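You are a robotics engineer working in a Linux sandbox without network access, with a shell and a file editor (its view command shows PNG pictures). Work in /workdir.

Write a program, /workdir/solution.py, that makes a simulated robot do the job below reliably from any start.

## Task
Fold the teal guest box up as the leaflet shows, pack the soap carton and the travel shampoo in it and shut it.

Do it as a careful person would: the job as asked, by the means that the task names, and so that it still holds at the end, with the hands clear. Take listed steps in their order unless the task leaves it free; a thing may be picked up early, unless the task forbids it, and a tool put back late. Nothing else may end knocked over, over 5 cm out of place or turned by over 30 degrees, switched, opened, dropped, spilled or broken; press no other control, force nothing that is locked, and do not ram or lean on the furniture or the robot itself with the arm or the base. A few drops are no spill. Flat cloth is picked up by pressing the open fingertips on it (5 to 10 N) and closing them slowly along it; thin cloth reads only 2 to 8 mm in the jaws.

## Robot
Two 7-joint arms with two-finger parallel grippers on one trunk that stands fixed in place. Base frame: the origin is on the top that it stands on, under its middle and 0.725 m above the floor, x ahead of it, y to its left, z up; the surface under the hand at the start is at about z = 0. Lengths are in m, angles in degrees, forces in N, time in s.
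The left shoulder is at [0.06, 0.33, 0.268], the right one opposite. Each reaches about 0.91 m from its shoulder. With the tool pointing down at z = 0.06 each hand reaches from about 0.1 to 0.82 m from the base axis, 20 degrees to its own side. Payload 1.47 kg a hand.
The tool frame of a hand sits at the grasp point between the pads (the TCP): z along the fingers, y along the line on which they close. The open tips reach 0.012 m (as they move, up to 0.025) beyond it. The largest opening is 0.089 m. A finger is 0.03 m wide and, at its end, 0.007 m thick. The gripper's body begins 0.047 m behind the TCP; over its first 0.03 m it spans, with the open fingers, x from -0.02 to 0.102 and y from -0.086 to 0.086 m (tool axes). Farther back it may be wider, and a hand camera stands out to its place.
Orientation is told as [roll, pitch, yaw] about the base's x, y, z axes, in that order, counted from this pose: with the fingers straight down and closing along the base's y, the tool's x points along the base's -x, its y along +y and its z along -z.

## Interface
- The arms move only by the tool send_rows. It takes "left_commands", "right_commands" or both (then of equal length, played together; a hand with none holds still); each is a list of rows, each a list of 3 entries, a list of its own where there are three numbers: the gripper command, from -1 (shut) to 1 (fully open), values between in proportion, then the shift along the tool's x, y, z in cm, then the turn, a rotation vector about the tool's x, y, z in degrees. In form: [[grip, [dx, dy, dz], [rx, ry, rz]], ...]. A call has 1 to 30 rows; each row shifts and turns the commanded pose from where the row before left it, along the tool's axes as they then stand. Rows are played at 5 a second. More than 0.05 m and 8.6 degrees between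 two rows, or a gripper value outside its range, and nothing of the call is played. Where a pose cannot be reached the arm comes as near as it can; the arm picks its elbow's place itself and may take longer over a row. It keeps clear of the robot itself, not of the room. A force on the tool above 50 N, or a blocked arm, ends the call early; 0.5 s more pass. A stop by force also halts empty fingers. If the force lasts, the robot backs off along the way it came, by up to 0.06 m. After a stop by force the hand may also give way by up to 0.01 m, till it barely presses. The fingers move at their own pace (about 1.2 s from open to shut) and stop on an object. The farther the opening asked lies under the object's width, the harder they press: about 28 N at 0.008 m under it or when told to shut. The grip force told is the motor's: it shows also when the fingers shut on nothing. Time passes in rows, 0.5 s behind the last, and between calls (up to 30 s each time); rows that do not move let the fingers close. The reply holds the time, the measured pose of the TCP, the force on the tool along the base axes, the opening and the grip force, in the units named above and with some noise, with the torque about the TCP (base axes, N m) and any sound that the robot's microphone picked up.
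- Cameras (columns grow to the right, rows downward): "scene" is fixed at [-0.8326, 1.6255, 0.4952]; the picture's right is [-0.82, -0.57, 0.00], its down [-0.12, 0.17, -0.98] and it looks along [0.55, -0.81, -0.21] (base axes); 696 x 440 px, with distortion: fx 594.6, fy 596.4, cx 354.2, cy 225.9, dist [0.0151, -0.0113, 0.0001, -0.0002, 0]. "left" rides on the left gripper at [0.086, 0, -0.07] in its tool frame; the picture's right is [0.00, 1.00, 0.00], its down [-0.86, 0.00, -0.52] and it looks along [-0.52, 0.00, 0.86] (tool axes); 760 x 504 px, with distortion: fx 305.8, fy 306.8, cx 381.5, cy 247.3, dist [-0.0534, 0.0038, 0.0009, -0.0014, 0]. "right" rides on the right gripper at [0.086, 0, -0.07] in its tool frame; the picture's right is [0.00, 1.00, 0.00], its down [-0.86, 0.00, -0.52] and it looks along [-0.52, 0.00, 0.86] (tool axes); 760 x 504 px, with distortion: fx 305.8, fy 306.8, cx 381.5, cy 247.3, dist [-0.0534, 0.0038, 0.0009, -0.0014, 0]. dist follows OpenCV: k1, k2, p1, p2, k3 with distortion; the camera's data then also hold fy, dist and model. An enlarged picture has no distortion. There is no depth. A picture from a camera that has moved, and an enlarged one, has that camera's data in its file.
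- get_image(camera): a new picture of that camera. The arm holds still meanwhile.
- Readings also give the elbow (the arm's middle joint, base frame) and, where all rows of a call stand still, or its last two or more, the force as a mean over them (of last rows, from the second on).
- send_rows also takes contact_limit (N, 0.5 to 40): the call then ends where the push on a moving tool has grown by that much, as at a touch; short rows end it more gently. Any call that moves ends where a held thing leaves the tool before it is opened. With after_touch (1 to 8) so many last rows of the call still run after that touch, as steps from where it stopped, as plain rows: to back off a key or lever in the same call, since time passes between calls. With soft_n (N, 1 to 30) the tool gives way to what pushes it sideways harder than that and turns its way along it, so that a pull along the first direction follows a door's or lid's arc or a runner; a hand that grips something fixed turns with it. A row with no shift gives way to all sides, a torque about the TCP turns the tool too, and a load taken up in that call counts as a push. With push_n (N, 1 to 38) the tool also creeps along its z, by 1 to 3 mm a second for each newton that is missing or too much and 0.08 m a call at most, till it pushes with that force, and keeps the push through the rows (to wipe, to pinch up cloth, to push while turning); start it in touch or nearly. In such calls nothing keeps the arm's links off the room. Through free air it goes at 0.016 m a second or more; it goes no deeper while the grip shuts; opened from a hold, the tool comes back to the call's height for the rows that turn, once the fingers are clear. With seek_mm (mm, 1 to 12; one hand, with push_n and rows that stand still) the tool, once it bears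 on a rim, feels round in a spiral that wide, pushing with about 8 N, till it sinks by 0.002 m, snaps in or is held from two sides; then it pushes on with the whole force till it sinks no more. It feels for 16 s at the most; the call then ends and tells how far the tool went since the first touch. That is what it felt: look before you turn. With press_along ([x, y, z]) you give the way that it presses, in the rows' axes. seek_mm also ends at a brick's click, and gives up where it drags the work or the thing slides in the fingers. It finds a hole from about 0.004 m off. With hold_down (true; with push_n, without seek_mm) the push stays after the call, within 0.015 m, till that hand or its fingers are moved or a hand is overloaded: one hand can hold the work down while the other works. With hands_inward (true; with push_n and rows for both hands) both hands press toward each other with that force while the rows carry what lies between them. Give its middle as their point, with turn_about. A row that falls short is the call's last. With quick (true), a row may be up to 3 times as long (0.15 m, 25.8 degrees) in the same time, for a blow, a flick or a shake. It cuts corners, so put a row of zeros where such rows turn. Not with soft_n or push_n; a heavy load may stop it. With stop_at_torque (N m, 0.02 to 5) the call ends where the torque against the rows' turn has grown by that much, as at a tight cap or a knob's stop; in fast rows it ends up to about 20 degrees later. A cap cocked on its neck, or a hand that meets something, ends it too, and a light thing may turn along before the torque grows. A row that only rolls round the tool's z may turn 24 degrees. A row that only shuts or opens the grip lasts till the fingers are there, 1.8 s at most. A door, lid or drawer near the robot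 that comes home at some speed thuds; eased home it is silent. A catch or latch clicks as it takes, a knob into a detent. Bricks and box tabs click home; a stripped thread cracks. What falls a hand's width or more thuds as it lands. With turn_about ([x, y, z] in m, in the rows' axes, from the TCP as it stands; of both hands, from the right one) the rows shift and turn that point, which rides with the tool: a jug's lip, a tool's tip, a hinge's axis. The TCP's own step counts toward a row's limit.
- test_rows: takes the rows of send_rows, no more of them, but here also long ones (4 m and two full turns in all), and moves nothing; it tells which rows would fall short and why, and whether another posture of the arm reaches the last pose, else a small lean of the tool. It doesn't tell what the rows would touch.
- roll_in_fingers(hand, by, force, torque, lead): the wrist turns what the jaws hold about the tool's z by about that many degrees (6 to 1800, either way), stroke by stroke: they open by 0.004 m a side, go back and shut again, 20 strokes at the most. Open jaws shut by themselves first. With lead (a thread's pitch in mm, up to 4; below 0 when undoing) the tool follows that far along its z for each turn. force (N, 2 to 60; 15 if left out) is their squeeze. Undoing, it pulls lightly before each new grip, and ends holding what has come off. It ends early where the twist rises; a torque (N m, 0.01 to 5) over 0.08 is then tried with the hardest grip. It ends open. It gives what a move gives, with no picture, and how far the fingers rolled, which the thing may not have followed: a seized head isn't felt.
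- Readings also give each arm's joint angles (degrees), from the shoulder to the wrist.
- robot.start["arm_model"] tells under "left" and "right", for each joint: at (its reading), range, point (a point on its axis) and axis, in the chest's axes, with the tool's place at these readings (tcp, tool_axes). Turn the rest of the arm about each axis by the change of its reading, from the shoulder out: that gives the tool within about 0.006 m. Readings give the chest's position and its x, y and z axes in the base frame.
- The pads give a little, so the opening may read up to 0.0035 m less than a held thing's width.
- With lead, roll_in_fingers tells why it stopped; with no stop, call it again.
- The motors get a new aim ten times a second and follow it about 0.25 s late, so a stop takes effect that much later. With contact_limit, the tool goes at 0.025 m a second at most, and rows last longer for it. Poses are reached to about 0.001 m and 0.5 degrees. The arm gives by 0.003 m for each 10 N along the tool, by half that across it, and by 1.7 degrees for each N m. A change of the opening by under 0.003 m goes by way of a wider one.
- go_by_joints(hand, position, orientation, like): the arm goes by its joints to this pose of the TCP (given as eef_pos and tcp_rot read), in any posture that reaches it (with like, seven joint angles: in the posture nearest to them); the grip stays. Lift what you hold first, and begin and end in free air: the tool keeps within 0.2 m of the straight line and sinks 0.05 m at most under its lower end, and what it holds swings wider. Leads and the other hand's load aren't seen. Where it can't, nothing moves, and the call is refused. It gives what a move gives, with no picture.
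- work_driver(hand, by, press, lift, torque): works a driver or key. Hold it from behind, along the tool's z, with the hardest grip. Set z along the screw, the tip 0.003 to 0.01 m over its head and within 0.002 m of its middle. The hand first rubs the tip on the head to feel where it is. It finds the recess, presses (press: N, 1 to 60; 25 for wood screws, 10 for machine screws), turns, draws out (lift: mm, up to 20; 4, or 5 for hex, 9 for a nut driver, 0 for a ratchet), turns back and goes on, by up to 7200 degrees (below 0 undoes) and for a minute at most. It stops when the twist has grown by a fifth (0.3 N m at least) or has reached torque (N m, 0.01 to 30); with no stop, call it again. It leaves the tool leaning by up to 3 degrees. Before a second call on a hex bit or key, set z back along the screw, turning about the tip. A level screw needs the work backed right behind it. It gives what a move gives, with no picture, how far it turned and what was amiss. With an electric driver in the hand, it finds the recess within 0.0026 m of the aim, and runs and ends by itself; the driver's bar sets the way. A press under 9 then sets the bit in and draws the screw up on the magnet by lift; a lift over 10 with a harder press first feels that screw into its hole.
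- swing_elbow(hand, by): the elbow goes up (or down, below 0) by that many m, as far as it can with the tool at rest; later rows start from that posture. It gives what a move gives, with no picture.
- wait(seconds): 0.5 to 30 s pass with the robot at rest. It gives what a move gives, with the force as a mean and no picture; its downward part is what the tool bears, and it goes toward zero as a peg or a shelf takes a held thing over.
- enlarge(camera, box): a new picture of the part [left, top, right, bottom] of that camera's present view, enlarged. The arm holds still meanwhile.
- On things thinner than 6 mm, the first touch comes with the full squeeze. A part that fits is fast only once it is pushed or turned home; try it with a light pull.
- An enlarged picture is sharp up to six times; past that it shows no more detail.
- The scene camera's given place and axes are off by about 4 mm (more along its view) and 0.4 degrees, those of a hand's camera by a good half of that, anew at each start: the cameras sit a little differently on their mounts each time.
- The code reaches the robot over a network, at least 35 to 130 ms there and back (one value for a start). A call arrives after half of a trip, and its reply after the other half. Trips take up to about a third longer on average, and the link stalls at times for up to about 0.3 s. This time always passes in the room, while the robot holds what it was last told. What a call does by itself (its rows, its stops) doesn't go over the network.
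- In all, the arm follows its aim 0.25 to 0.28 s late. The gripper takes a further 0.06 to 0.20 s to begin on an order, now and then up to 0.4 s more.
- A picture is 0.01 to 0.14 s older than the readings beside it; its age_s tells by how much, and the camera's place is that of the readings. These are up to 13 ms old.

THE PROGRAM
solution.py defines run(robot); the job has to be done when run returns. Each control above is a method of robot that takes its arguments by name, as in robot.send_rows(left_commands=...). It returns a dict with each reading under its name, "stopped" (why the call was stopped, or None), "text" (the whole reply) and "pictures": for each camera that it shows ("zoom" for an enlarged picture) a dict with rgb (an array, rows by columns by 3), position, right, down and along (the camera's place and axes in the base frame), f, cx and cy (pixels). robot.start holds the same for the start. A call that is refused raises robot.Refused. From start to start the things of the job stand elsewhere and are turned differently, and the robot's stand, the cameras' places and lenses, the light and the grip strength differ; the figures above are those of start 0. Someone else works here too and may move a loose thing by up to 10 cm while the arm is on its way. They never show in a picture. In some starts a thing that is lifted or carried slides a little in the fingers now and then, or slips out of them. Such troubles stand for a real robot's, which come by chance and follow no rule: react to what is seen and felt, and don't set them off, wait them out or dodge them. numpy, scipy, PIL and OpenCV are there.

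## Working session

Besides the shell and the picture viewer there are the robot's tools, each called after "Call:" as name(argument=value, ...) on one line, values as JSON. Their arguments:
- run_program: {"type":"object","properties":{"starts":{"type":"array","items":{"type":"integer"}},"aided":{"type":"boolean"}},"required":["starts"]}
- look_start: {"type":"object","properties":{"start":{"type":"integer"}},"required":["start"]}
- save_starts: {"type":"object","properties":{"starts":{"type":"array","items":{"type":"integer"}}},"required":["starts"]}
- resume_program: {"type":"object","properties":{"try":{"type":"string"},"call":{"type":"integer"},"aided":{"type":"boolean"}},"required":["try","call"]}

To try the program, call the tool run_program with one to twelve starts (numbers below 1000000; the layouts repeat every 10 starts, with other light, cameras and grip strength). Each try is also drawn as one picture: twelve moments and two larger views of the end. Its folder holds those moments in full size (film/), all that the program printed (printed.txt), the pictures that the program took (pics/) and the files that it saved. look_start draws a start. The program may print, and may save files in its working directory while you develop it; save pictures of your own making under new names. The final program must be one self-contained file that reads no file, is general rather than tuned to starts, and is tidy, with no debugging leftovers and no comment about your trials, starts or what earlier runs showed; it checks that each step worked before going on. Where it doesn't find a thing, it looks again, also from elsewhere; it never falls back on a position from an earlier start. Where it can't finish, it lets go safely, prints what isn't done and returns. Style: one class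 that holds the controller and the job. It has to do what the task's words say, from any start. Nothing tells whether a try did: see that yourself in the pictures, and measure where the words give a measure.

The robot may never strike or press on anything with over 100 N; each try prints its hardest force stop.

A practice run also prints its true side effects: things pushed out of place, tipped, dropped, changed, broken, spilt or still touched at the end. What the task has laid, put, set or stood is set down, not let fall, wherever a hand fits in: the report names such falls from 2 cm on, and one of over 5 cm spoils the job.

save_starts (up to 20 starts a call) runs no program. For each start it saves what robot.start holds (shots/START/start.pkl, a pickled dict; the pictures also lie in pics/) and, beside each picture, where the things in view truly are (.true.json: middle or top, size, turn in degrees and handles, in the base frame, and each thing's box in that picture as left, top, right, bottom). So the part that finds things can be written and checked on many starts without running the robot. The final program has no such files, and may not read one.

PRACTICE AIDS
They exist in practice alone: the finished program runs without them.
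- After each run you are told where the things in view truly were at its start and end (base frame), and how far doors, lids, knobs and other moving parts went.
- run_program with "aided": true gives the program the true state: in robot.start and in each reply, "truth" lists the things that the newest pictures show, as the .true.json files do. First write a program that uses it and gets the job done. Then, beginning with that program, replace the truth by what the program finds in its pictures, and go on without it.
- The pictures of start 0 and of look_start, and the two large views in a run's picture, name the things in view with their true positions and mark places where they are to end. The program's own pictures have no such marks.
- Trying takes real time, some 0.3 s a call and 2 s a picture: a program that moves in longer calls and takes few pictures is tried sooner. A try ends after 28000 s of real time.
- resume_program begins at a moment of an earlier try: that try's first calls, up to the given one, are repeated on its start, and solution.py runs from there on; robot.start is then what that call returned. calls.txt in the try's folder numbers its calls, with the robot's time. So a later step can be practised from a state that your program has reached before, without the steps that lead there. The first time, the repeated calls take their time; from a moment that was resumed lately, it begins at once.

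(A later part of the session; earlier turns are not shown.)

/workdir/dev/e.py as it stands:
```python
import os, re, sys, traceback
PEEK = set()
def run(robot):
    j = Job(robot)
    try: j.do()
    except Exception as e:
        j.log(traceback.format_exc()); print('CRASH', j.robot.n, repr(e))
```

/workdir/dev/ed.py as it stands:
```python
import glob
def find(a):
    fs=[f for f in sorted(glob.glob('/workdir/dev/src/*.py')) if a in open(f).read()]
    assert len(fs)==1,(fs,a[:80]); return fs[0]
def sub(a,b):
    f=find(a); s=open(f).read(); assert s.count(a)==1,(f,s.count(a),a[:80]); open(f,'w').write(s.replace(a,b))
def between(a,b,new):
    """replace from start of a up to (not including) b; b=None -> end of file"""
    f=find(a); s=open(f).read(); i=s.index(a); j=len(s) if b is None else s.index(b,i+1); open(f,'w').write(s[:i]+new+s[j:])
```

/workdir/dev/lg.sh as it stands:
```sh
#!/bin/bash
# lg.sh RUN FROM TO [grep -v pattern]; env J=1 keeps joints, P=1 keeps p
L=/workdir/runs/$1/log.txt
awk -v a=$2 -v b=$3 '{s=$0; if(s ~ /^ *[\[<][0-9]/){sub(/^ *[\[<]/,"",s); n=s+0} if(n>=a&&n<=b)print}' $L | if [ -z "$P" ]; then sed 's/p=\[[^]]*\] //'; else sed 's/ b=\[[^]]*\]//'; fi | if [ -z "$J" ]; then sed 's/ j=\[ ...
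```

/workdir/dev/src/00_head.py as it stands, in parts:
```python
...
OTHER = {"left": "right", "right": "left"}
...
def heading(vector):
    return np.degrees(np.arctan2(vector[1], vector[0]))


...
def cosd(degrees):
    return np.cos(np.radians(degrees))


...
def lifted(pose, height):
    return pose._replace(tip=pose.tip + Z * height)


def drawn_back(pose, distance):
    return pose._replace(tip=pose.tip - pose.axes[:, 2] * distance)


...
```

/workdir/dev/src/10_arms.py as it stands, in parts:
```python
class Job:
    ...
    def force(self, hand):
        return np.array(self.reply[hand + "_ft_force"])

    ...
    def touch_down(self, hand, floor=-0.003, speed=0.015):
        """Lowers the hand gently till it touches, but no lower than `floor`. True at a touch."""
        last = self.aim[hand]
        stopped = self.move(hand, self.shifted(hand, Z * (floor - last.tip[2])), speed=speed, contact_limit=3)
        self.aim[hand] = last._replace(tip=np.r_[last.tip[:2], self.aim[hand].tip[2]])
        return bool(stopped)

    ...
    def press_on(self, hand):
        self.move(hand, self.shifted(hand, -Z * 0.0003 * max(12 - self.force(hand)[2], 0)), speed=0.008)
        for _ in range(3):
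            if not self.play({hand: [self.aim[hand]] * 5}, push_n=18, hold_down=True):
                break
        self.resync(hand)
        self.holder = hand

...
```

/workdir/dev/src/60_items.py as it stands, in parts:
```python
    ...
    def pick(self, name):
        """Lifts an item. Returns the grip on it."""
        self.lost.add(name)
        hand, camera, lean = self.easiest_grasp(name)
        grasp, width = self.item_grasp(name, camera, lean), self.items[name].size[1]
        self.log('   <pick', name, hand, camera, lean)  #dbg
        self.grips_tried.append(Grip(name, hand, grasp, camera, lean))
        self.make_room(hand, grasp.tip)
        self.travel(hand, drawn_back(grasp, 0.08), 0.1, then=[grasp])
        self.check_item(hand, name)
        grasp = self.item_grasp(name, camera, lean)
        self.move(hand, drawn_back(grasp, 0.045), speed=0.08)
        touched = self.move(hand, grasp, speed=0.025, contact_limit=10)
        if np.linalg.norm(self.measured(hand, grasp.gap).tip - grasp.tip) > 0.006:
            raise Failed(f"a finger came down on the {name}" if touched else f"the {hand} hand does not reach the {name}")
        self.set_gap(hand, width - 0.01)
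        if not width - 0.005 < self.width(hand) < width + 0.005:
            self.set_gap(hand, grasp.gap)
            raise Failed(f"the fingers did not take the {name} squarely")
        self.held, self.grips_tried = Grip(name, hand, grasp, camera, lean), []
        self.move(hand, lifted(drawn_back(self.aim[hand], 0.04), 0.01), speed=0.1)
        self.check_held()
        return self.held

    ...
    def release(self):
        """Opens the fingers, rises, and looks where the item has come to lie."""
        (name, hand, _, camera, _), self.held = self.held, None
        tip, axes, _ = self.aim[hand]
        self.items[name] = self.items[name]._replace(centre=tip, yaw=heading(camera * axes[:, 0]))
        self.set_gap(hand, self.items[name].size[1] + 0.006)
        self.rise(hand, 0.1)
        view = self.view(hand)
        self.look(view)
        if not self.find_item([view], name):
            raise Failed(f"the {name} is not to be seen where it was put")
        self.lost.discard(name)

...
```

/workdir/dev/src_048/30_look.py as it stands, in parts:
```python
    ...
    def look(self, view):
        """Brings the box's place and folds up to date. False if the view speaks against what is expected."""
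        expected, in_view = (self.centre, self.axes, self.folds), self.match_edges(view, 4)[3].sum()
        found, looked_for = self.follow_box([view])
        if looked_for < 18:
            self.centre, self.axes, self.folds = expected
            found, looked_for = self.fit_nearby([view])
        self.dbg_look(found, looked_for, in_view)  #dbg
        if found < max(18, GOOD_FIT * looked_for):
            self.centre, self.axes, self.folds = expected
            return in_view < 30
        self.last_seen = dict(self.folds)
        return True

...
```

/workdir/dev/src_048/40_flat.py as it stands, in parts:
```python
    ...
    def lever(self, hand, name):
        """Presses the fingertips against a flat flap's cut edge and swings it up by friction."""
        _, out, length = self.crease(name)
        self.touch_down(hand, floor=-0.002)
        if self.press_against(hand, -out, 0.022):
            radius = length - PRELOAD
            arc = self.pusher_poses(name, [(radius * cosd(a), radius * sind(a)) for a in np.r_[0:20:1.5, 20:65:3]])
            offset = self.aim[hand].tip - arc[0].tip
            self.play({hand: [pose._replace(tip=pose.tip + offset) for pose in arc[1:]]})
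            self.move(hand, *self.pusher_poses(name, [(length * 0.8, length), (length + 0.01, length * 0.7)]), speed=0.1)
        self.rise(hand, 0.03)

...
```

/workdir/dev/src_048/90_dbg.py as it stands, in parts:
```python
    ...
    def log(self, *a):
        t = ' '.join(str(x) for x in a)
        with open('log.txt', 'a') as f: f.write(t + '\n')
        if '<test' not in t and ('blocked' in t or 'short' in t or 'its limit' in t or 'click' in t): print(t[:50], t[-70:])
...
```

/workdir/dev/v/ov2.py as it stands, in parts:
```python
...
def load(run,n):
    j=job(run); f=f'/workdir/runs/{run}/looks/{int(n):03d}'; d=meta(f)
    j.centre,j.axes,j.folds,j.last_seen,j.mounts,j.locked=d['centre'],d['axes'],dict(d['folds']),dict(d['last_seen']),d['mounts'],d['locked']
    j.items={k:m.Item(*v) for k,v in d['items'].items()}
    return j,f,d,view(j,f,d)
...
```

```bash
cd /workdir/dev; python3 - <<'EOF'
from ed import *
sub('''lifted(drawn_back(self.aim[hand], 0.04), 0.01), speed=0.1)''','''lifted(drawn_back(self.aim[hand], 0.04 / cosd(lean)), 0.01), speed=0.1)''')
sub('''        (name, hand, _, camera, _), self.held = self.held, None
        tip, axes, _ = self.aim[hand]
        self.items[name] = self.items[name]._replace(centre=tip, yaw=heading(camera * axes[:, 0]))
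''','''        (name, hand, grasp, camera, _), self.held = self.held, None
        tip, axes, _ = self.aim[hand]
        centre = tip + axes @ grasp.axes.T @ (self.items[name].centre - grasp.tip)
        self.items[name] = self.items[name]._replace(centre=centre, yaw=heading(camera * axes[:, 0]))
''')
sub('''        self.touch_down(hand, floor=-0.002)
        if self.press_against''','''        self.touch_down(hand, floor=-0.002, speed=0.008)
        if self.force(OTHER[hand])[2] < 6:
            self.press_on(OTHER[hand])
        if self.press_against''')
sub('''            return in_view < 30''','''            return in_view < 40''')
EOF
cd /workdir; grep -n "in_view\|def look" dev/src/*.py | head; python3 - <<'EOF'
import glob,re,collections
# which looks have few edges in view?
c=collections.defaultdict(list)
for r in sorted(glob.glob('/workdir/runs/04[68]_start*')):
    tag=None
    for l in open(r+'/log.txt'):
        m=re.match(r'\s+<\d+> (\S+):',l)
        if m: tag=m[1]
        m=re.match(r'\s+\(\d+\) (ok|REJ) (\d+)/(\d+)\((\d+)\)',l)
        if m: c[tag].append((int(m[4]),m[1]))
for k,v in c.items():
    n=sorted(x[0] for x in v); print(k,len(v),'min',n[0],'p10',n[len(n)//10],'med',n[len(n)//2],'<30:',sum(x<30 for x in n),'30-39:',sum(30<=x<40 for x in n),'rej',[x[0] for x in v if x[1]=='REJ'])
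EOF
```

```text
dev/src/30_look.py:3:    def look(self, view):
dev/src/30_look.py:5:        expected, in_view = (self.centre, self.axes, self.folds), self.match_edges(view, 4)[3].sum()
dev/src/30_look.py:10:        self.dbg_look(found, looked_for, in_view)  #dbg
dev/src/30_look.py:13:            return in_view < 40
dev/src/90_dbg.py:57:    def dbg_look(self, found, n, in_view):
dev/src/90_dbg.py:58:        self.dbg_state(f"{'ok' if found >= max(18, GOOD_FIT * n) else 'REJ'} {found}/{n}({in_view})")
release 81 min 0 p10 0 med 49 <30: 17 30-39: 0 rej [0, 0, 0, 0, 0, 0, 0, 0, 0, 0, 0, 0, 0, 0, 0]
check_box<drag 7 min 146 p10 146 med 161 <30: 0 30-39: 0 rej []
drag 7 min 131 p10 131 med 153 <30: 0 30-39: 0 rej []
check_box<fold_flap 134 min 82 p10 102 med 122 <30: 0 30-39: 0 rej []
fold_flap 134 min 67 p10 76 med 119 <30: 0 30-39: 0 rej [93]
check_box<pinch 179 min 26 p10 33 med 106 <30: 3 30-39: 22 rej [33, 33]
carry 39 min 41 p10 77 med 92 <30: 0 30-39: 0 rej []
sweep_front_ear 46 min 94 p10 105 med 113 <30: 0 30-39: 0 rej []
crease_rim 46 min 86 p10 91 med 99 <30: 0 30-39: 0 rej []
sprang_back 46 min 27 p10 28 med 32 <30: 8 30-39: 38 rej []
lock_walls 23 min 87 p10 91 med 96 <30: 0 30-39: 0 rej []
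put_in_box 44 min 43 p10 45 med 49 <30: 0 30-39: 0 rej []
overview<crease_lid_flaps 24 min 89 p10 98 med 104 <30: 0 30-39: 0 rej []
sweep_wing 44 min 72 p10 74 med 77 <30: 0 30-39: 0 rej []
crease_lid_flaps 22 min 56 p10 56 med 57 <30: 0 30-39: 0 rej []
check_box<shut_lid 22 min 57 p10 67 med 71 <30: 0 30-39: 0 rej []
shut_lid 44 min 59 p10 62 med 83 <30: 0 30-39: 0 rej []
```

```bash
cd /workdir; P=1 W=200 dev/lg.sh 048_start505 348 372 "<test\|<way\|<route\|travel<survey" | cut -c1-170; echo; P=1 W=200 dev/lg.sh 048_start508 343 412 "<test\|<way\|<route\|survey<\|travel<survey\|true_up\|hands_off" | cut -c1-150; python3 - <<'EOF'
import glob,pickle
for s,a,b in ((505,340,372),(508,335,410)):
    for f in sorted(glob.glob(f'/workdir/runs/048_start{s}/looks/*.pkl')):
        if a<=int(f[-7:-4])<=b:
            d=pickle.load(open(f,'rb')); print(s,f[-7:-4],d['tag'],[(t['centre'],t['yaw']) for t in d['truth'] if 'shampoo' in t['name']])
EOF
```

```text
349 by_joints<true_up<rise l p=[0.29 0.25 0.12] e=[-0.4 -0.2 -0.3]/0 F=[-0.5,0.9,-0.6] w=59.6 
350 travel<pick<pack_one l p=[0.29 0.251 0.12] e=[0.3 0.5 0.4]/0 F=[0.0,-0.1,-0.7] w=67.5 
351 by_joints<travel<pick l p=[0.29 0.344 0.1] e=[0.1 0.6 0.4]/0 F=[-0.1,-0.3,-0.6] w=67.5 
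352 travel<pick<pack_one l p=[0.29 0.343 0.091] e=[-0.5 -0.6 -0.2]/0 F=[0.5,-0.6,-0.7] w=67.5 
 <353> check_item<pick: box=[0.293,-0.025,0.001] yaw=91.0 tilt=0 BW=88 FW=85 LBE=90 LFE=90 LIW=91 LOW=90 LWT=89 L=-41 RIW=92 ROW=90 RWT=89
 <item shampoo [0.291 0.344 269.637] 0.042 merit 1723 area 1796
 <item shampoo [0.292 0.342 267.945] 0.022 merit 1265 area 1381
 <item shampoo [0.29 0.344 -90.228] 0.042 merit 1728 area 1801
354 pick<pack_one l p=[0.29 0.344 0.055] e=[-0.2 0.6 -0.8]/0 F=[-0.4,0.8,0.6] w=67.5 
355 pick<pack_one l p=[0.29 0.344 0.011] e=[-0.6 -0.1 -0.3]/0 F=[0.8,-0.2,-0.2] w=67.5 
356 set_gap<pick<pack_one l p=[0.29 0.344 0.011] e=[0.1 0.8 0.4]/0 F=[0.1,0.1,-0.5] w=31.5 
357 set_gap<pick<pack_one l p=[0.29 0.344 0.011] e=[-0.2 0.5 0.3]/0 F=[-0.3,0.4,-0.2] w=68.0 
 <357> MISHAP the fingers did not take the shampoo squarely
358 rise<hands_off l p=[0.288 0.344 0.218] e=[-2.6 0.1 1.7]/0 F=[1.3,0.2,0.5] w=68.0 
359 by_joints<true_up<rise l p=[0.29 0.344 0.217] e=[0.4 -0.3 0.1]/0 F=[0.7,0.8,-0.5] w=68.0 
360 rise<hands_off r p=[0.292 -0.055 0.216] e=[-1.3 -1. -0.2]/0 F=[0.9,-0.7,0.5] w=57.6 
 <364> survey: box=[0.293,-0.025,0.001] yaw=91.0 tilt=0 LBE=90 LFE=90 LIW=91 LOW=90 LWT=89 L=-41 RIW=92 ROW=90 RWT=89
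 <365> survey: box=[0.293,-0.025,0.001] yaw=91.0 tilt=0 LBE=90 LFE=90 LIW=91 LOW=90 LWT=89 L=-41 RIW=92 ROW=90 RWT=89
 <369> survey: box=[0.293,-0.025,0.001] yaw=91.0 tilt=0 LBE=90 LFE=90 LIW=91 LOW=90 LWT=89 L=-41 RIW=92 ROW=90 RWT=89
 <370> survey: box=[0.293,-0.025,0.001] yaw=91.0 tilt=0 LBE=90 LFE=90 LIW=91 LOW=90 LWT=89 L=-41 RIW=92 ROW=90 RWT=89
 <find_box [np.float64(0.86),np.float64(0.86)]
 <item shampoo [0.3 0.264 268.968] 0.042 merit 1855 area 1936
 <item shampoo [0.301 0.264 266.886] 0.022 merit 1088 area 1512
 <item shampoo [0.305 0.265 94.391] 0.042 merit 176 area 1867
 (370) survey err -0.3 0.6 0.1 soap:[-6 -1] shampoo:[2 -1] 
 <pick shampoo left 1 0

343 touch_down<put_in_box<pack_one l p=[0.289 -0.001 0.012] e=[-1. -0.7 2.7]/0 F=[-0.3,1.1,0.2] w=52.1 row 15 (left hand): touch
344 set_gap<release<put_in_box l p=[0.29 -0.001 0.011] e=[0.2 -0.9 -1.]/0 F=[0.8,0.2,0.8] w=58.4 
345 rise<release<put_in_box l p=[0.289 0. 0.099] e=[-0.2 0.2 -1.2]/0 F=[-0.3,0.4,0.0] w=58.4 
 <346> release: box=[0.287,-0.029,0.001] yaw=84.0 tilt=0 BW=89 FW=86 LIW=91 LOW=90 LWT=88 L=-38 RBE=90 RFE=90 RIW=90 ROW=90 RWT=90
 (346) ok 44/50(50) err 0.0 -1.0 0.2 {'soap'}
 <item soap [0.289 -0. -5.987] 0.052 merit 11198 area 11241
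 <item soap [0.296 0. 147.479] 0.024 merit 7114 area 7935
 <item soap [0.289 -0. -5.833] 0.052 merit 11198 area 11241
 <pick shampoo right 1 30
350 travel<pick<pack_one r p=[0.23 -0.318 0.08] e=[-1.3 0.6 0.3]/0 F=[-0.7,1.1,0.1] w=67.8 
 <351> check_item<pick: box=[0.287,-0.029,0.001] yaw=84.0 tilt=0 BW=89 FW=86 LIW=91 LOW=90 LWT=88 L=-38 RBE=90 RFE=90 RIW=90 ROW=90 RWT=90
 <item shampoo [0.134 -0.361 113.962] 0.042 merit 689 area 713
 <item shampoo [0.095 -0.336 30.942] 0.022 merit 606 area 606
 <item shampoo [-0.151 -0.541 241.082] 0.042 merit 0 area 0
 <351> MISHAP the shampoo is not where it was
 <359> survey: box=[0.287,-0.029,0.001] yaw=84.0 tilt=0 LBE=90 LFE=90 LIW=91 LOW=90 LWT=88 L=-38 RIW=90 ROW=90 RWT=90
 <360> survey: box=[0.287,-0.029,0.001] yaw=84.0 tilt=0 LBE=90 LFE=90 LIW=91 LOW=90 LWT=88 L=-38 RIW=90 ROW=90 RWT=90
 <365> survey: box=[0.287,-0.029,0.001] yaw=84.0 tilt=0 LBE=90 LFE=90 LIW=91 LOW=90 LWT=88 L=-38 RIW=90 ROW=90 RWT=90
 <366> survey: box=[0.287,-0.029,0.001] yaw=84.0 tilt=0 LBE=90 LFE=90 LIW=91 LOW=90 LWT=88 L=-38 RIW=90 ROW=90 RWT=90
 <find_box [np.float64(0.87),np.float64(0.87)]
 <item shampoo [0.132 -0.362 112.429] 0.042 merit 543 area 610
 <item shampoo [0.079 -0.328 13.625] 0.022 merit 369 area 477
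 <item shampoo [0.132 -0.361 112.454] 0.042 merit 543 area 610
 (366) survey err -0.5 -0.2 0.1 soap:[0 0] shampoo:[-1 1] 
 <pick shampoo right -1 -52
373 travel<pick<pack_one r p=[0.291 -0.139 0.221] e=[1.3 1. -0.3]/0 F=[0.3,0.2,-0.3] w=57.7 
374 by_joints<travel<pick r p=[0.166 -0.444 0.1] e=[-0.2 -0.1 -0.3]/0 F=[0.6,0.1,-0.3] w=57.7 
375 travel<pick<pack_one r p=[0.164 -0.445 0.064] e=[-1.9 -0.8 -0.1]/0 F=[0.3,0.1,0.3] w=57.7 
 <376> check_item<pick: box=[0.287,-0.029,0.001] yaw=84.0 tilt=0 BW=89 FW=86 LWT=88 L=-38 RBE=90 RFE=90 RIW=90 ROW=90 RWT=90
 <item shampoo [0.108 -0.387 144.138] 0.042 merit 259 area 283
 <item shampoo [0.1 -0.377 321.157] 0.022 merit 144 area 176
 <item shampoo [0.131 -0.364 100.573] 0.042 merit 248 area 271
 <376> MISHAP the shampoo is not to be seen where it was
 <381> survey: box=[0.287,-0.029,0.001] yaw=84.0 tilt=0 LBE=90 LFE=90 LIW=91 LOW=90 LWT=88 L=-38 RIW=90 ROW=90 RWT=90
 <382> survey: box=[0.287,-0.029,0.001] yaw=84.0 tilt=0 LBE=90 LFE=90 LIW=91 LOW=90 LWT=88 L=-38 RIW=90 ROW=90 RWT=90
 <388> survey: box=[0.287,-0.029,0.001] yaw=84.0 tilt=0 LBE=90 LFE=90 LIW=91 LOW=90 LWT=88 L=-38 RIW=90 ROW=90 RWT=90
 <389> survey: box=[0.287,-0.029,0.001] yaw=84.0 tilt=0 LBE=90 LFE=90 LIW=91 LOW=90 LWT=88 L=-38 RIW=90 ROW=90 RWT=90
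 <find_box [np.float64(0.87),np.float64(0.87)]
 <item shampoo [0.132 -0.361 111.973] 0.042 merit 539 area 600
 <item shampoo [0.088 -0.34 36.345] 0.022 merit 368 area 467
 <item shampoo [0.132 -0.361 111.87] 0.042 merit 536 area 600
 (389) survey err -0.6 -0.2 0.2 soap:[0 0] shampoo:[-1 1] 
 <pick shampoo right 1 -52
396 travel<pick<pack_one r p=[0.289 -0.14 0.223] e=[-0.5 0.4 0.6]/0 F=[0.1,-0.1,0.7] w=58.5 
397 by_joints<travel<travel r p=[0.165 -0.444 0.14] e=[0.4 -0. 0.2]/0 F=[-0.1,-0.5,-0.4] w=58.5 
398 travel<travel<pick r p=[0.167 -0.444 0.064] e=[1.5 -0.1 -0.3]/0 F=[-0.9,-0.1,-0.9] w=58.5 
 <399> check_item<pick: box=[0.287,-0.029,0.001] yaw=84.0 tilt=0 BW=89 FW=86 LWT=88 L=-38 RBE=90 RFE=90 RIW=90 ROW=90 RWT=90
 <item shampoo [0.133 -0.362 110.909] 0.042 merit 1478 area 1510
 <item shampoo [0.107 -0.394 343.84] 0.022 merit 432 area 941
 <item shampoo [0.133 -0.363 111.069] 0.042 merit 1476 area 1529
400 pick<pack_one r p=[0.156 -0.419 0.041] e=[1. 1.1 -1.3]/0 F=[-0.5,-0.1,-0.7] w=58.5 
401 pick<pack_one r p=[0.142 -0.386 0.015] e=[-0.1 0.4 -0.1]/0 F=[-1.1,0.5,0.3] w=58.5 
402 set_gap<pick<pack_one r p=[0.143 -0.386 0.015] e=[0.5 0.8 0.1]/0 F=[0.3,-0.1,0.4] w=42.1 
403 pick<pack_one r p=[0.155 -0.416 0.048] e=[1.2 0.1 -1.1]/1 F=[2.2,0.8,-6.3] w=42.1 
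404 rise<travel<bring_over r p=[0.158 -0.416 0.059] e=[4.8 0.3 -0.9]/2 F=[8.3,1.7,-5.0] w=42.1 
 <refused right [0.2895 -0.345 0.06] it found no way there; nothing moved
407 by_joints<travel<bring_over r p=[0.29 -0.299 0.2] e=[0.1 0.8 0.4]/0 F=[-0.4,-0.2,0.1] w=43.8 
408 by_joints<<genexpr><travel r p=[0.29 -0.345 0.06] e=[0.6 -0.1 0.2]/0 F=[-1.1,0.4,-0.4] w=43.8 
409 touch_down<put_aside<pack_one r p=[0.289 -0.345 0.046] e=[-0.5 -0.3 35.]/0 F=[0.2,0.0,-0.9] w=42.8 row 5 (right hand): touch
410 set_gap<release<put_aside r p=[0.289 -0.345 0.046] e=[-0.1 0.2 0.4]/0 F=[-0.4,-0.3,-0.1] w=48.0 
411 rise<release<put_aside r p=[0.29 -0.345 0.101] e=[0.1 0.2 0.5]/0 F=[-0.1,-0.3,0.8] w=48.0 
 <412> release: box=[0.287,-0.029,0.001] yaw=84.0 tilt=0 LFE=90 LIW=91 LOW=90 LWT=88 L=-38 RBE=90 RFE=90 RIW=90 ROW=90 RWT=90
 (412) ok 42/44(44) err -0.1 -0.0 0.6 {'shampoo'}
 <item shampoo [0.286 -0.322 89.65] 0.042 merit 1511 area 1547
 <item shampoo [0.318 -0.394 139.782] 0.022 merit 336 area 875
 <item shampoo [0.286 -0.322 89.728] 0.042 merit 1510 area 1540
 <pick shampoo right 1 0
505 341 put_in_box [([0.29, 0.345, 0.011], -90.0)]
505 346 release [([0.29, 0.345, 0.011], -90.0)]
505 353 check_item<pick [([0.29, 0.345, 0.011], -90.0)]
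505 364 survey [([0.298, 0.265, 0.011], -90.0)]
505 365 survey [([0.298, 0.265, 0.011], -90.0)]
505 369 survey [([0.298, 0.265, 0.011], -90.0)]
505 370 survey [([0.298, 0.265, 0.011], -90.0)]
508 341 put_in_box [([0.133, -0.362, 0.011], 111.0)]
508 346 release [([0.133, -0.362, 0.011], 111.0)]
508 351 check_item<pick [([0.133, -0.362, 0.011], 111.0)]
508 359 survey [([0.133, -0.362, 0.011], 111.0)]
508 360 survey [([0.133, -0.362, 0.011], 111.0)]
508 365 survey [([0.133, -0.362, 0.011], 111.0)]
508 366 survey [([0.133, -0.362, 0.011], 111.0)]
508 376 check_item<pick [([0.133, -0.362, 0.011], 111.0)]
508 381 survey [([0.133, -0.362, 0.011], 111.0)]
508 382 survey [([0.133, -0.362, 0.011], 111.0)]
508 388 survey [([0.133, -0.362, 0.011], 111.0)]
508 389 survey [([0.133, -0.362, 0.011], 111.0)]
508 399 check_item<pick [([0.133, -0.362, 0.011], 111.0)]
```

```bash
cd /workdir; python3 dev/build.py dev/e.py; (TH=0.012 python3 dev/fake.py 0 1 2 3 4 > /tmp/o1 2>&1 &  TH=0.012 python3 dev/fake.py 5 6 7 8 9 > /tmp/o2 2>&1; wait); cat /tmp/o1 /tmp/o2 | grep -v "heard\|-dist\|<pick\|folded, packed" | cut -c1-200; cat dev/build.py
```

```text
2032 lines
== 0 t= 20 44 179 251 449 576 634 723 751 calls 376 looks 43 cpu 12
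   over x/z/wall: shampoo r0 0.290 0.061 -0.022 | soap l0 0.300 0.091 -0.039 | shampoo r0 0.305 0.108 -0.022
     travel<fold_flap<raise_a_handle r crowd0 0.023
     travel<fold_flap<raise_a_handle r crowd1 0.017
     fold_flap<raise_a_handle<crease_front_wall r crowd1 0.015
     rise<carry<raise_a_handle r crowd1 0.017
     rise<travel<park r crowd0 0.031
     travel<park<make_room r crowd0 0.033
== 1 t= 16 40 99 178 396 524 575 657 684 calls 347 looks 39 cpu 11
   over x/z/wall: soap l0 0.286 0.062 -0.095 | soap l0 0.289 0.087 -0.095 | shampoo l0 0.300 0.090 0.050
     sweep_front_ear<crease_front_ears<do l miss 0.013
     rise<travel<travel l crowd9 0.014
     travel<travel<pinch l crowd9 0.013
     travel<travel<pinch l dip 0.104
== 2 t= 16 37 93 171 389 517 589 671 699 calls 361 looks 38 cpu 12
   over x/z/wall: soap r-15 0.280 0.065 -0.036 | soap r0 0.304 0.109 -0.021 | shampoo l30 0.290 0.061 -0.215 | shampoo l0 0.290 0.086 -0.328
     fold_flap<raise_a_handle<crease_front_wall l crowd8 0.021
== 3 t= 21 44 172 245 447 575 626 708 735 calls 375 looks 41 cpu 13
   over x/z/wall: soap r0 0.290 0.062 -0.215 | soap r0 0.289 0.087 -0.267 | shampoo r0 0.307 0.118 -0.153
== 4 t= 20 39 83 158 376 511 580 668 696 calls 361 looks 38 cpu 12
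   over x/z/wall: shampoo r-52 0.290 0.099 -0.095 | soap l-15 0.290 0.065 -0.157 | soap l0 0.290 0.087 -0.323 | shampoo r0 0.307 0.108 0.030
     let_go<stroke_down<roll_side r crowd0 0.048
     rise<travel<press_rim r crowd0 0.062
     travel<press_rim<press_home r crowd0 0.061
     rise<travel<travel r crowd0 0.115
     travel<travel<travel r crowd0 0.120
     travel<travel<travel r dip 0.122
== 5 t= 18 38 162 234 435 562 616 705 733 calls 373 looks 41 cpu 12
   over x/z/wall: shampoo l-30 0.280 0.061 -0.069 | soap r0 0.300 0.091 -0.062 | shampoo l0 0.304 0.108 -0.021
== 6 t= 22 41 87 168 389 517 597 679 707 calls 369 looks 38 cpu 12
   over x/z/wall: soap l30 0.280 0.062 -0.055 | soap l0 0.304 0.109 -0.021 | shampoo r-15 0.290 0.064 -0.071 | shampoo r0 0.301 0.101 -0.327
== 7 t= 19 38 88 156 374 501 572 655 682 calls 344 looks 38 cpu 11
   over x/z/wall: soap r30 0.290 0.064 -0.191 | soap r0 0.290 0.089 -0.120 | shampoo l-15 0.280 0.074 -0.076 | shampoo l0 0.293 0.104 -0.142
== 8 t= 17 37 166 238 439 566 638 720 748 calls 390 looks 42 cpu 13
   over x/z/wall: soap l15 0.280 0.065 -0.036 | soap l0 0.304 0.109 -0.021 | shampoo r30 0.290 0.061 -0.362 | shampoo r0 0.290 0.086 -0.327
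     stroke_down<roll_side<lock_side l miss 0.019
== 9 t= 18 43 134 205 426 554 607 690 719 calls 359 looks 43 cpu 11
   over x/z/wall: soap l0 0.309 0.076 -0.075 | soap l0 0.289 0.087 -0.075 | shampoo l0 0.300 0.090 0.004
#!/usr/bin/env python3
"""build.py main.py : dev build;  build.py --final : final build"""
import sys,glob,os
os.chdir('/workdir')
final=sys.argv[1]=='--final'
out=''
for f in sorted(glob.glob('dev/src/[0-8]*.py')): out+=open(f).read()
if final:
    out=''.join(l for l in out.splitlines(True) if not l.rstrip().endswith('#dbg'))
    out=out.rstrip('\n')+'\n\n\ndef run(robot):\n    Job(robot).do()\n'
else:
    out+=open('dev/src/90_dbg.py').read()+'\nFAKE = False\n'+open(sys.argv[1]).read()
open('solution.py','w').write(out); compile(out,'solution.py','exec'); print(len(out.splitlines()),'lines')
```

```bash
cd /workdir; cat dev/src/25_see.py
```

```text
    # ------------------------------------------------------------------ reading pictures

    def view(self, hand):
        shot = self.listen(self.robot.get_image(camera=hand))["pictures"][hand]
        lens = np.array([[shot["f"], 0, shot["cx"]], [0, shot["fy"], shot["cy"]], [0, 0, 1]])
        rgb = cv2.undistort(shot["rgb"], lens, np.array(shot["dist"])).astype(np.float32)
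        some = rgb[::8, ::8].reshape(-1, 3)
        table = np.median(some[(some[:, 1] < 1.3 * some[:, 0]) & (some[:, 1] > 80)], axis=0)
        red, green, blue = cv2.split(cv2.GaussianBlur(rgb / table, (0, 0), 0.8))
        teal = (green - red) / (green + red + 0.05) * (blue < 1.45 * green + 0.02)
        yellow = (green - blue) / (green + blue + 0.1)
        shares = {"box": (teal - 0.08) / 0.14,
                  "soap": np.minimum(0.15 - abs(yellow - 0.195), 0.17 - 3 * teal) / 0.09,
                  "shampoo": np.minimum(-teal - 0.025, 0.02 - 2 * yellow) / 0.06}
        view = View(hand, np.array(shot["position"]), np.array([shot[axis] for axis in ("right", "down", "along")]),
                    lens, None, None, None)
        dark = cv2.morphologyEx(np.uint8((green < 0.36) & (teal < 0.12)), cv2.MORPH_OPEN, np.ones((9, 9)))
        hidden = (cv2.dilate(dark, np.ones((5, 5))) | self.robot_in(view, dark.shape)) > 0
        colours = {name: np.where(hidden & (share < 0.5), 0, np.clip(2 * share - 1, -1, 1)).astype(np.float32)
                   for name, share in shares.items()}
        for name in ITEMS:
            colours[name][shares["box"] > 0.5] = -0.2
            colours["box"][shares[name] > 0.5] = 0
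        colours["box"] = cv2.resize(colours["box"], None, fx=0.25, fy=0.25, interpolation=cv2.INTER_AREA)
        tint = cv2.GaussianBlur(green - red, (0, 0), 0.8)
        strongest = cv2.dilate(tint * (teal > 0.15), np.ones((9, 9)))
        slopes = np.dstack([cv2.Sobel(tint, -1, *order, scale=1 / 8) / np.maximum(strongest, 0.04) * (strongest > 0.02)
                            for order in ((1, 0), (0, 1))])
        return view._replace(hidden=hidden & (teal < 0.15), slopes=slopes, colours=colours)

    def robot_in(self, view, shape):
        """A mask of where the robot's own pale parts stand in a view."""
        mask, other = np.zeros(shape, np.uint8), self.measured(OTHER[view.hand])
        mask[int(0.9 * shape[0]):] = 1
        parts = [(other.tip - other.axes[:, 2] * back, 0.05) for back in np.arange(0.11, 0.35, 0.03)]
        parts += [(other.tip + other.axes @ [x, 0, -0.11], 0.033) for x in (-0.04, 0.06, 0.09)]
        feet = [(self.shoulder(hand) * [1, 1, 0], 0.065) for hand in HANDS] + [(X * 0.005, 0.055)]
        parts += [(foot + Z * z, radius if z < 0.02 else 0.05) for foot, radius in feet for z in np.arange(0, 0.2, 0.03)]
        ring = np.array([(cosd(a), sind(a), 0) for a in range(0, 360, 30)])
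        for middle, radius in parts:
            outline = middle + radius * (ring if middle[2] < 0.02 else ring @ tool(Y + 0.01 * Z, middle - view.place).T)
            pixels, depths = self.project(view, outline)
            if depths.min() > 0.01:
                cv2.fillPoly(mask, [pixels.astype(np.int32)], 1)
        return mask

    def mounted(self, view):
        """The camera's place and axes, with what is known of how it sits on its mount."""
        mount = self.mounts[view.hand]
        return view.place + mount[:3] @ view.axes, cv2.Rodrigues(mount[3:])[0].T @ view.axes

    def project(self, view, points):
        """The pixels and the depths of points."""
        place, axes = self.mounted(view)
        seen = (points - place) @ (view.lens @ axes).T
        return seen[:, :2] / np.maximum(seen[:, 2:], 0.005), seen[:, 2]

    def rays(self, view, pixels):
        return np.c_[pixels, np.ones(len(pixels))] @ np.linalg.inv(view.lens).T @ self.mounted(view)[1]

    def agreement(self, views, name, parts):
        """How much of a thing's colour its parts cover, less what else they cover. Parts are (outline, coloured)."""
        total, breaks = 0.0, np.cumsum([len(outline) for outline, _ in parts])
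        for view in views:
            colour = view.colours[name]
            scale = colour.shape[1] / view.hidden.shape[1]
            pixels = (self.project(view, np.vstack([outline for outline, _ in parts]))[0] + 0.5) * scale - 0.5
            left, top = np.clip(pixels.min(axis=0), 0, colour.shape[::-1]).astype(int)
            right, bottom = np.clip(pixels.max(axis=0) + 2, 0, colour.shape[::-1]).astype(int)
            if right <= left or bottom <= top:
                continue
            mask, corners = np.zeros((bottom - top, right - left), np.uint8), np.int32(16 * (pixels - [left, top]))
            shapes = [(corners[end - len(outline):end], outline, coloured) for end, (outline, coloured) in zip(breaks, parts)]
            if name != "box":
                shapes.sort(key=lambda shape: -np.linalg.norm(shape[1].mean(axis=0) - view.place))
            for shape, _, coloured in shapes:
                cv2.fillPoly(mask, [shape if name == "box" else cv2.convexHull(shape)], coloured, shift=4)
            total += float(np.sum(mask * colour[top:bottom, left:right]))
        return total

    @staticmethod
    def climb(merit, starts, steps, keep=1):
        """The best place near the `keep` best of the starts, and its merit."""
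        found = []
        for start in sorted(starts, key=merit)[-keep:]:
            options = {"initial_simplex": np.vstack([start, start + np.diag(steps)]), "maxfev": 70}
            found.append(minimize(lambda place: -merit(place), start, method="Nelder-Mead", options=options))
        best = min(found, key=lambda result: result.fun)
        return best.x, -best.fun

    # ------------------------------------------------------------------ finding the box

    def panel_frames(self, folds):
        """Each panel's turn and shift (mm) in the box's own axes."""
        placed = self.placements(folds)
        return (np.array([placed[name][part] for name in NAMES]) for part in (0, 1))

    def traced(self, folds):
        """The points of all panels' outlines, in metres along the box's own axes."""
        frames, origins = self.panel_frames(folds)
        points = (np.einsum("nij,nj->ni", frames[EDGES.panel], EDGES.point) + origins[EDGES.panel]) / 1000
        return [points[EDGES.outline == number] for number in range(len(NAMES))]

    def cover(self, views, outlines, place):
        """The agreement of the box with the views when it stands at `place`: x, y and yaw."""
        frame, centre = turn(Z, place[2]), np.r_[place[:2], 0.0]
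        return self.agreement(views, "box", [(outline @ frame.T + centre, 1) for outline in outlines])

    def place(self):
        return np.r_[self.centre[:2], heading(self.axes[:, 0])]

    def search_box(self, views, starts, keep):
        """Takes the best place near the starts, if it is clearly better than the expected one."""
        outlines = self.traced(self.folds)
        place, merit = self.climb(lambda place: self.cover(views, outlines, place), starts, [0.012, 0.012, 5], keep)
        if self.centre is None or merit > self.cover(views, outlines, self.place()) + 100:
            self.set_frame(place, place[2])

    def search_folds(self, views):
        """Takes the state, on the way from the folds last seen to the expected ones, that the views show."""
        shares, before = np.linspace(-0.1, 1.2, 27), self.last_seen
        states = [{name: before[name] + share * (self.folds[name] - before[name]) for name in NAMES} for share in shares]
        merits = [self.cover(views, self.traced(folds), self.place()) for folds in states]
        self.folds = states[np.argmax(merits - 60 * np.sqrt(abs(shares - 1)))]

    def scan_folds(self, views, likely):
        """Tries each fold over its whole range, both with the next panel turning along and with it keeping its slope."""
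        for name in (name for name in NAMES if self.doubt(name) > 0.1):
            angles = np.r_[self.folds[name], likely[name], np.arange(-64 if name == "lid" else -8, 121, 8)]
            following = [other for other in NAMES if BLANK[other].parent == name and BLANK[other].out @ BLANK[name].out > 0]
            options = [{**self.folds, name: angle, **{other: self.folds[other] + self.folds[name] - angle for other in kept}}
                       for kept in [[]] + [following] * bool(following) for angle in angles]
            self.folds = max(options, key=lambda folds: self.cover(views, self.traced(folds), self.place())
                             - 5 * np.sqrt(abs(folds[name] - likely[name])))

    def first_hits(self, eye, rays, frames, origins):
        """The depth at which each ray meets the box, and the panel that it meets."""
        depths, panels = np.full(len(rays), np.inf), np.full(len(rays), -1)
        for number, (frame, origin) in enumerate(zip(frames, origins)):
            start, along = 1000 * (eye - origin) @ frame, 1000 * rays @ frame
            depth = (CARD / 2 - start[2]) / (along[:, 2] + 1e-9)
            hit = (depth > 0) & (depth < depths) & (panel_at(start + depth[:, None] * along) == number)
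            depths[hit], panels[hit] = depth[hit], number
        return depths, panels

    def visible_edges(self, view, frames, origins):
        """Where teal should end in a view: points, their panels, the ways across, and which are on the outline.

        It ends at the outline of a face and, where a brown cut edge lies before more card, at that edge's far side.
        """
        eye, own = self.mounted(view)[0], frames[EDGES.panel]
        outs, faces = np.einsum("nij,nj->ni", own, EDGES.out), own[:, :, 2]
        points = np.einsum("nij,nj->ni", own, EDGES.point) / 1000 + origins[EDGES.panel]
        points += outs * np.select([EDGES.cut, points[:, 2] < 0.003], [0.0, -0.0008], 0.0005)[:, None]
        sight = (eye - points) / np.linalg.norm(eye - points, axis=1)[:, None]
        facing, cut_shows = np.sum(faces * sight, axis=1), EDGES.cut & (np.sum(outs * sight, axis=1) > 0.4)
        faces = faces * np.sign(facing)[:, None] * CARD / 2000
        pixels, depths = self.project(view, points)
        across = (self.project(view, points + np.cross(faces, outs))[0] - pixels)[:, ::-1] * [1, -1]
        outward = np.where(cut_shows[:, None], -faces, 0.001 * outs)
        across *= np.sign(np.sum(across * (self.project(view, points + outward)[0] - pixels), axis=1))[:, None]
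        across /= np.linalg.norm(across, axis=1)[:, None] + 1e-9
        near, far = (self.project(view, points + side * faces)[0] for side in (1, -1))
        before, inside = self.first_hits(eye, self.rays(view, near - 3 * across), frames, origins)
        behind, beyond = (self.first_hits(eye, self.rays(view, far + out * across), frames, origins)[0] for out in (3, 10))
        outermost = np.isinf(behind) & np.isinf(beyond)
        on_card = cut_shows & np.isfinite(behind) & (behind > depths + 0.004) & (before > depths - 0.004)
        at_face = (inside == EDGES.panel) & (abs(facing) > 0.15) & (np.isinf(behind) | on_card)
        apart = pixels[at_face, None] - pixels[cut_shows]
        at_face[at_face] = ~np.any((abs(np.sum(apart * across[cut_shows], axis=2)) < 3 + 0.6 / depths[cut_shows])
                                   & (np.linalg.norm(apart, axis=2) < 4 + 1.3 / depths[cut_shows])
                                   & (depths[at_face, None] > depths[cut_shows] + 0.008), axis=1)
        return (np.r_[(points + faces)[at_face], (points - faces)[on_card]], np.r_[EDGES.panel[at_face], EDGES.panel[on_card]],
                np.r_[across[at_face], -across[on_card]], np.r_[outermost[at_face], outermost[on_card]])

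    @staticmethod
    def end_of_teal(view, pixels, across, reach):
        """How far from each pixel, along `across` and within `reach`, the teal falls off; NaN if it does not."""
        steps = np.arange(-reach - 1, reach + 2)
        lines = np.float32(pixels[:, None] + steps[:, None] * across[:, None])
        slopes = cv2.remap(view.slopes, lines, None, cv2.INTER_LINEAR)
        covered = cv2.remap(np.uint8(view.hidden), np.float32(lines + 3 * across[:, None]), None, cv2.INTER_NEAREST)
        falls = -np.einsum("nsi,ni->ns", slopes, across)
        aslant = abs(np.einsum("nsi,ni->ns", slopes, across[:, ::-1] * [1, -1]))
        before, peak, after = falls[:, :-2], falls[:, 1:-1], falls[:, 2:]
        merit = (peak - aslant[:, 1:-1]) * ((peak >= before) & (peak > after) & (covered[:, 1:-1] == 0))
        best = np.arange(len(pixels)), np.argmax(merit * (1 - 0.5 * abs(steps[1:-1]) / reach), axis=1)
        offsets = steps[1:-1][best[1]] + ((after - before) / (4 * peak - 2 * before - 2 * after + 1e-9))[best]
        return np.where(merit[best] > 0.08, offsets, np.nan)

    def match_edges(self, view, reach):
        """For points on the box's edges: how many pixels off the view has them, and how they move with the box's
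        place, its folds and the camera's mount. Also their depths, and which of them lie on the box's outline."""
        frames, origins = self.panel_frames(self.folds)
        frames, origins = self.axes @ frames, self.centre + origins @ self.axes.T / 1000
        points, panels, across, outermost = self.visible_edges(view, frames, origins)
        pixels, depths = self.project(view, points)
        used = np.flatnonzero((depths > 0.03) & np.all((pixels > 4) & (pixels + 5 < view.hidden.shape[::-1]), axis=1))
        used = used[~view.hidden[tuple(np.int32(pixels + 3 * across)[used].T[::-1])]]
        points, panels, across, outermost, pixels, depths = (
            values[used] for values in (points, panels, across, outermost, pixels, depths))
        offsets = self.end_of_teal(view, pixels, across, reach) if len(used) else np.zeros(0)
        eye, axes = self.mounted(view)
        lens_axes = view.lens @ axes
        pull = (across @ lens_axes[:2] - np.outer(np.sum(across * pixels, axis=1), lens_axes[2])) / depths[:, None]
        pivots = np.einsum("nij,nj->ni", frames, [panel.crease for panel in BLANK.values()]) / 1000 + origins
        hinges = np.einsum("nij,nj->ni", frames, np.cross([panel.out for panel in BLANK.values()], Z))
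        by_fold = np.einsum("nki,ni->nk", np.cross(hinges, points[:, None] - pivots), pull) * HANGS_ON[panels]
        changes = np.c_[pull[:, :2], np.radians(np.cross(points - self.centre, pull)[:, 2]), np.radians(by_fold),
                        -pull @ axes.T, -np.cross(points - eye, pull) @ axes.T]
        return offsets, changes, depths, outermost

    def follow_box(self, views):
        """Fits the box near its expected state. Returns how many points of its outline are found, and of how many."""
        expected, changed = self.folds, self.folds != self.last_seen
        for _ in range(1 + changed):
            self.search_box(views, [self.place()], 1)
            if changed:
                self.folds = expected
                self.search_folds(views)
        return self.fit_nearby(views)

    def fit_nearby(self, views):
        mounts, found = self.mounts, self.fit_box(views, [0.003, 0.003, 1.5] + [self.doubt(name) for name in NAMES], 0.2)
        self.mounts = mounts
        return found

    def find_box(self, views):
        """Looks for the box everywhere and in every state. The flat blank also shows how the cameras sit."""
        everywhere = [np.array([x, y, yaw]) for x in (0.1, 0.2, 0.3) for y in np.arange(-0.3, 0.31, 0.075)
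                      for yaw in range(-180, 180, 20)]
        expected, options = (self.centre, self.axes, self.folds, self.mounts), []
        if self.centre is None:
            self.search_box(views, everywhere, 6)
            found, looked_for = self.fit_box(views, [0.02, 0.02, 10] + [0.001] * len(NAMES), 1.0)
            options.append((found / max(looked_for, 100), self.centre, self.axes, self.folds, self.mounts))
        else:
            for starts in ([self.place()], everywhere):
                for folds in (expected[2], self.last_seen):
                    self.centre, self.axes, self.folds, self.mounts = *expected[:2], folds, expected[3]
                    self.search_box(views, starts, 4)
                    for _ in range(2):
                        self.scan_folds(views, folds)
                        self.search_box(views, [self.place()], 1)
                    found, looked_for = self.fit_box(views, [0.005, 0.005, 3] + [2 * self.doubt(name) for name in NAMES], 0.2)
                    options.append((found / max(looked_for, 100), self.centre, self.axes, self.folds, expected[3]))
                if max(option[0] for option in options) > 0.8:
                    break
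        share, *best = max(options, key=lambda option: option[0])
        self.log('   <find_box', [round(option[0], 2) for option in options])  #dbg
        self.centre, self.axes, self.folds, self.mounts = best if share > GOOD_FIT else expected
        if share > GOOD_FIT:
            self.last_seen = dict(self.folds)
        return share > GOOD_FIT

    def doubt(self, name):
        """How far a fold may be from its expected angle."""
        if name == "floor" or kind(name) in SIDE_WALL and name[1] in self.locked:
            return 0.01
        return 1.0 if self.lies_flat(name) else 1.5 if self.locked and name in ("front", "back") else 4.0

    def fit_box(self, views, doubt, mount_doubt):
        """Moves the box's place and folds, within their `doubt`, onto the edges in the views.

        Returns how many points of its outline are found there, and how many are in view.
        """
        def state():
            return np.r_[self.place(), [self.folds[name] for name in NAMES], self.mounts["left"], self.mounts["right"]]

        expected, spread = state(), np.r_[doubt, mount_doubt * np.tile(MOUNT_DOUBT, 2)]
        for reach in (14, 14, 9, 6, 4, 4):
            off = expected - state()
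            off[2] = wrap(off[2])
            matrix, vector, found = np.diag(spread ** -2.0), off * spread ** -2.0, []
            for view in views:
                offsets, changes, depths, outermost = self.match_edges(view, reach)
                mount = np.zeros((len(offsets), 12))
                mount[:, 6 * HANDS.index(view.hand):][:, :6] = changes[:, -6:]
                changes, noise = np.c_[changes[:, :-6], mount], 0.5 + 0.12 / depths
                weights = np.nan_to_num(0.25 / (noise ** 2 + (offsets * 3 / reach) ** 2))
                matrix += (changes.T * weights) @ changes
                vector += changes.T @ (weights * np.nan_to_num(offsets))
                found += list((abs(offsets) < 2.5 * noise)[outermost])
            new = state() + spread * np.linalg.solve(matrix * np.outer(spread, spread), vector * spread)
            self.set_frame(new, new[2])
            self.folds = dict(zip(NAMES, new[3:-12].tolist()))
            self.mounts = dict(zip(HANDS, new[-12:].reshape(2, 6)))
        return sum(found), len(found)

    # ------------------------------------------------------------------ finding soap and shampoo

    def colour_spots(self, views, name):
        """The places on the table over which the views show patches of an item's colour, largest first."""
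        spots = []
        for view in views:
            mask = cv2.morphologyEx(np.uint8(view.colours[name] > 0.3), cv2.MORPH_OPEN, np.ones((3, 3)))
            _, _, stats, middles = cv2.connectedComponentsWithStats(mask)
            for area, ray in zip(stats[1:, cv2.CC_STAT_AREA], self.rays(view, middles[1:])):
                spot = view.place + ray * (0.015 - view.place[2]) / min(ray[2], -1e-6)
                if area > 12 and -0.08 < spot[0] < 0.5 and abs(spot[1]) < 0.9:
                    spots.append((area, spot[:2]))
        return [spot for _, spot in sorted(spots, key=lambda spot: -spot[0])]

    def fit_item(self, views, name, size, starts):
        """The best place for an item near the starts: how many pixels bear it out, and the item."""
        parts = item_parts(name, size)

        def cover(place, views=views):
            frame, centre = turn(Z, place[2]), np.r_[place[:2], size[2] / 2]
            return self.agreement(views, name, [(outline @ frame.T + centre, tint) for outline, tint in parts])

        place = self.climb(cover, starts, [0.008, 0.008, 8], 4)[0]
        if name == "shampoo":       # its cap alone does not tell which way it lies
            cap = place[:2] + 0.415 * size[0] * np.array([cosd(place[2]), sind(place[2])])
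            round_cap = [np.r_[cap - 0.415 * size[0] * np.array([cosd(yaw), sind(yaw)]), yaw] for yaw in range(0, 360, 4)]
            place = self.climb(cover, [place, max(round_cap, key=cover)], [0.003, 0.003, 3], 2)[0]
        place, merit = self.climb(cover, [place], [0.003, 0.003, 3])
        area = cover(place, [view._replace(colours={name: abs(view.colours[name])}) for view in views])
        self.log(f'   <item {name} {place.round(3)} {size[1]} merit {merit:.0f} area {area:.0f}')  #dbg
        return merit * (merit > 0.4 * area), Item(np.r_[place[:2], size[2] / 2], place[2], size)

    def find_item(self, views, name, share=1.0):
        """Notes where an item lies, flat or on its side. False if the views do not show enough of it."""
        known, spots = self.items.get(name), self.colour_spots(views, name)[:5]
        if not spots:
            return False
        length, width, height = known.size if known else ITEMS[name]
        starts = [np.r_[spot - offset * length * np.array([cosd(yaw), sind(yaw)]), yaw] for spot in spots
                  for offset in ((0.42, -0.4) if name == "shampoo" else (0.1,)) for yaw in range(0, 360, 12)]
        guesses = [(1.0, (length, width, height), starts), (0.78, (length, height, width), starts)]
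        if known:
            guesses.append((1.25, known.size, [np.r_[known.centre[:2], known.yaw]]))
        found = [(trust, *self.fit_item(views, name, size, starts)) for trust, size, starts in guesses]
        _, merit, item = max(found, key=lambda option: option[0] * option[1])
        if merit > share * ENOUGH_OF[name]:
            self.items[name] = item
        return merit > share * ENOUGH_OF[name]

    def slid_in_fingers(self, view, name, cap):
        """How far (m) a held item's middle lies from the fingertips along the hand's x; its cap is on the side `cap`."""
        hand, parts = self.measured(view.hand), item_parts(name, self.items[name].size)

        def cover(slide):
            frame = hand.axes @ turn(Y, slide[2]) @ np.diag([cap, 1, 1])
            centre = hand.tip + hand.axes @ [slide[0], 0, slide[1]]
            return self.agreement([view], name, [(outline @ frame.T + centre, tint) for outline, tint in parts])

        starts = [np.array([along, 0.0, pitch]) for along in np.arange(-0.024, 0.025, 0.006) for pitch in (-15, 0, 15)]
        slide = self.climb(lambda slide: cover(slide) * (1 - abs(slide) @ [0, 5, 0.002]), starts, [0.003, 0.003, 4], 2)[0]
        self.log(f'   <slid {name} {slide.round(4)} {cover(slide):.0f}')  #dbg
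        return slide[0]
```

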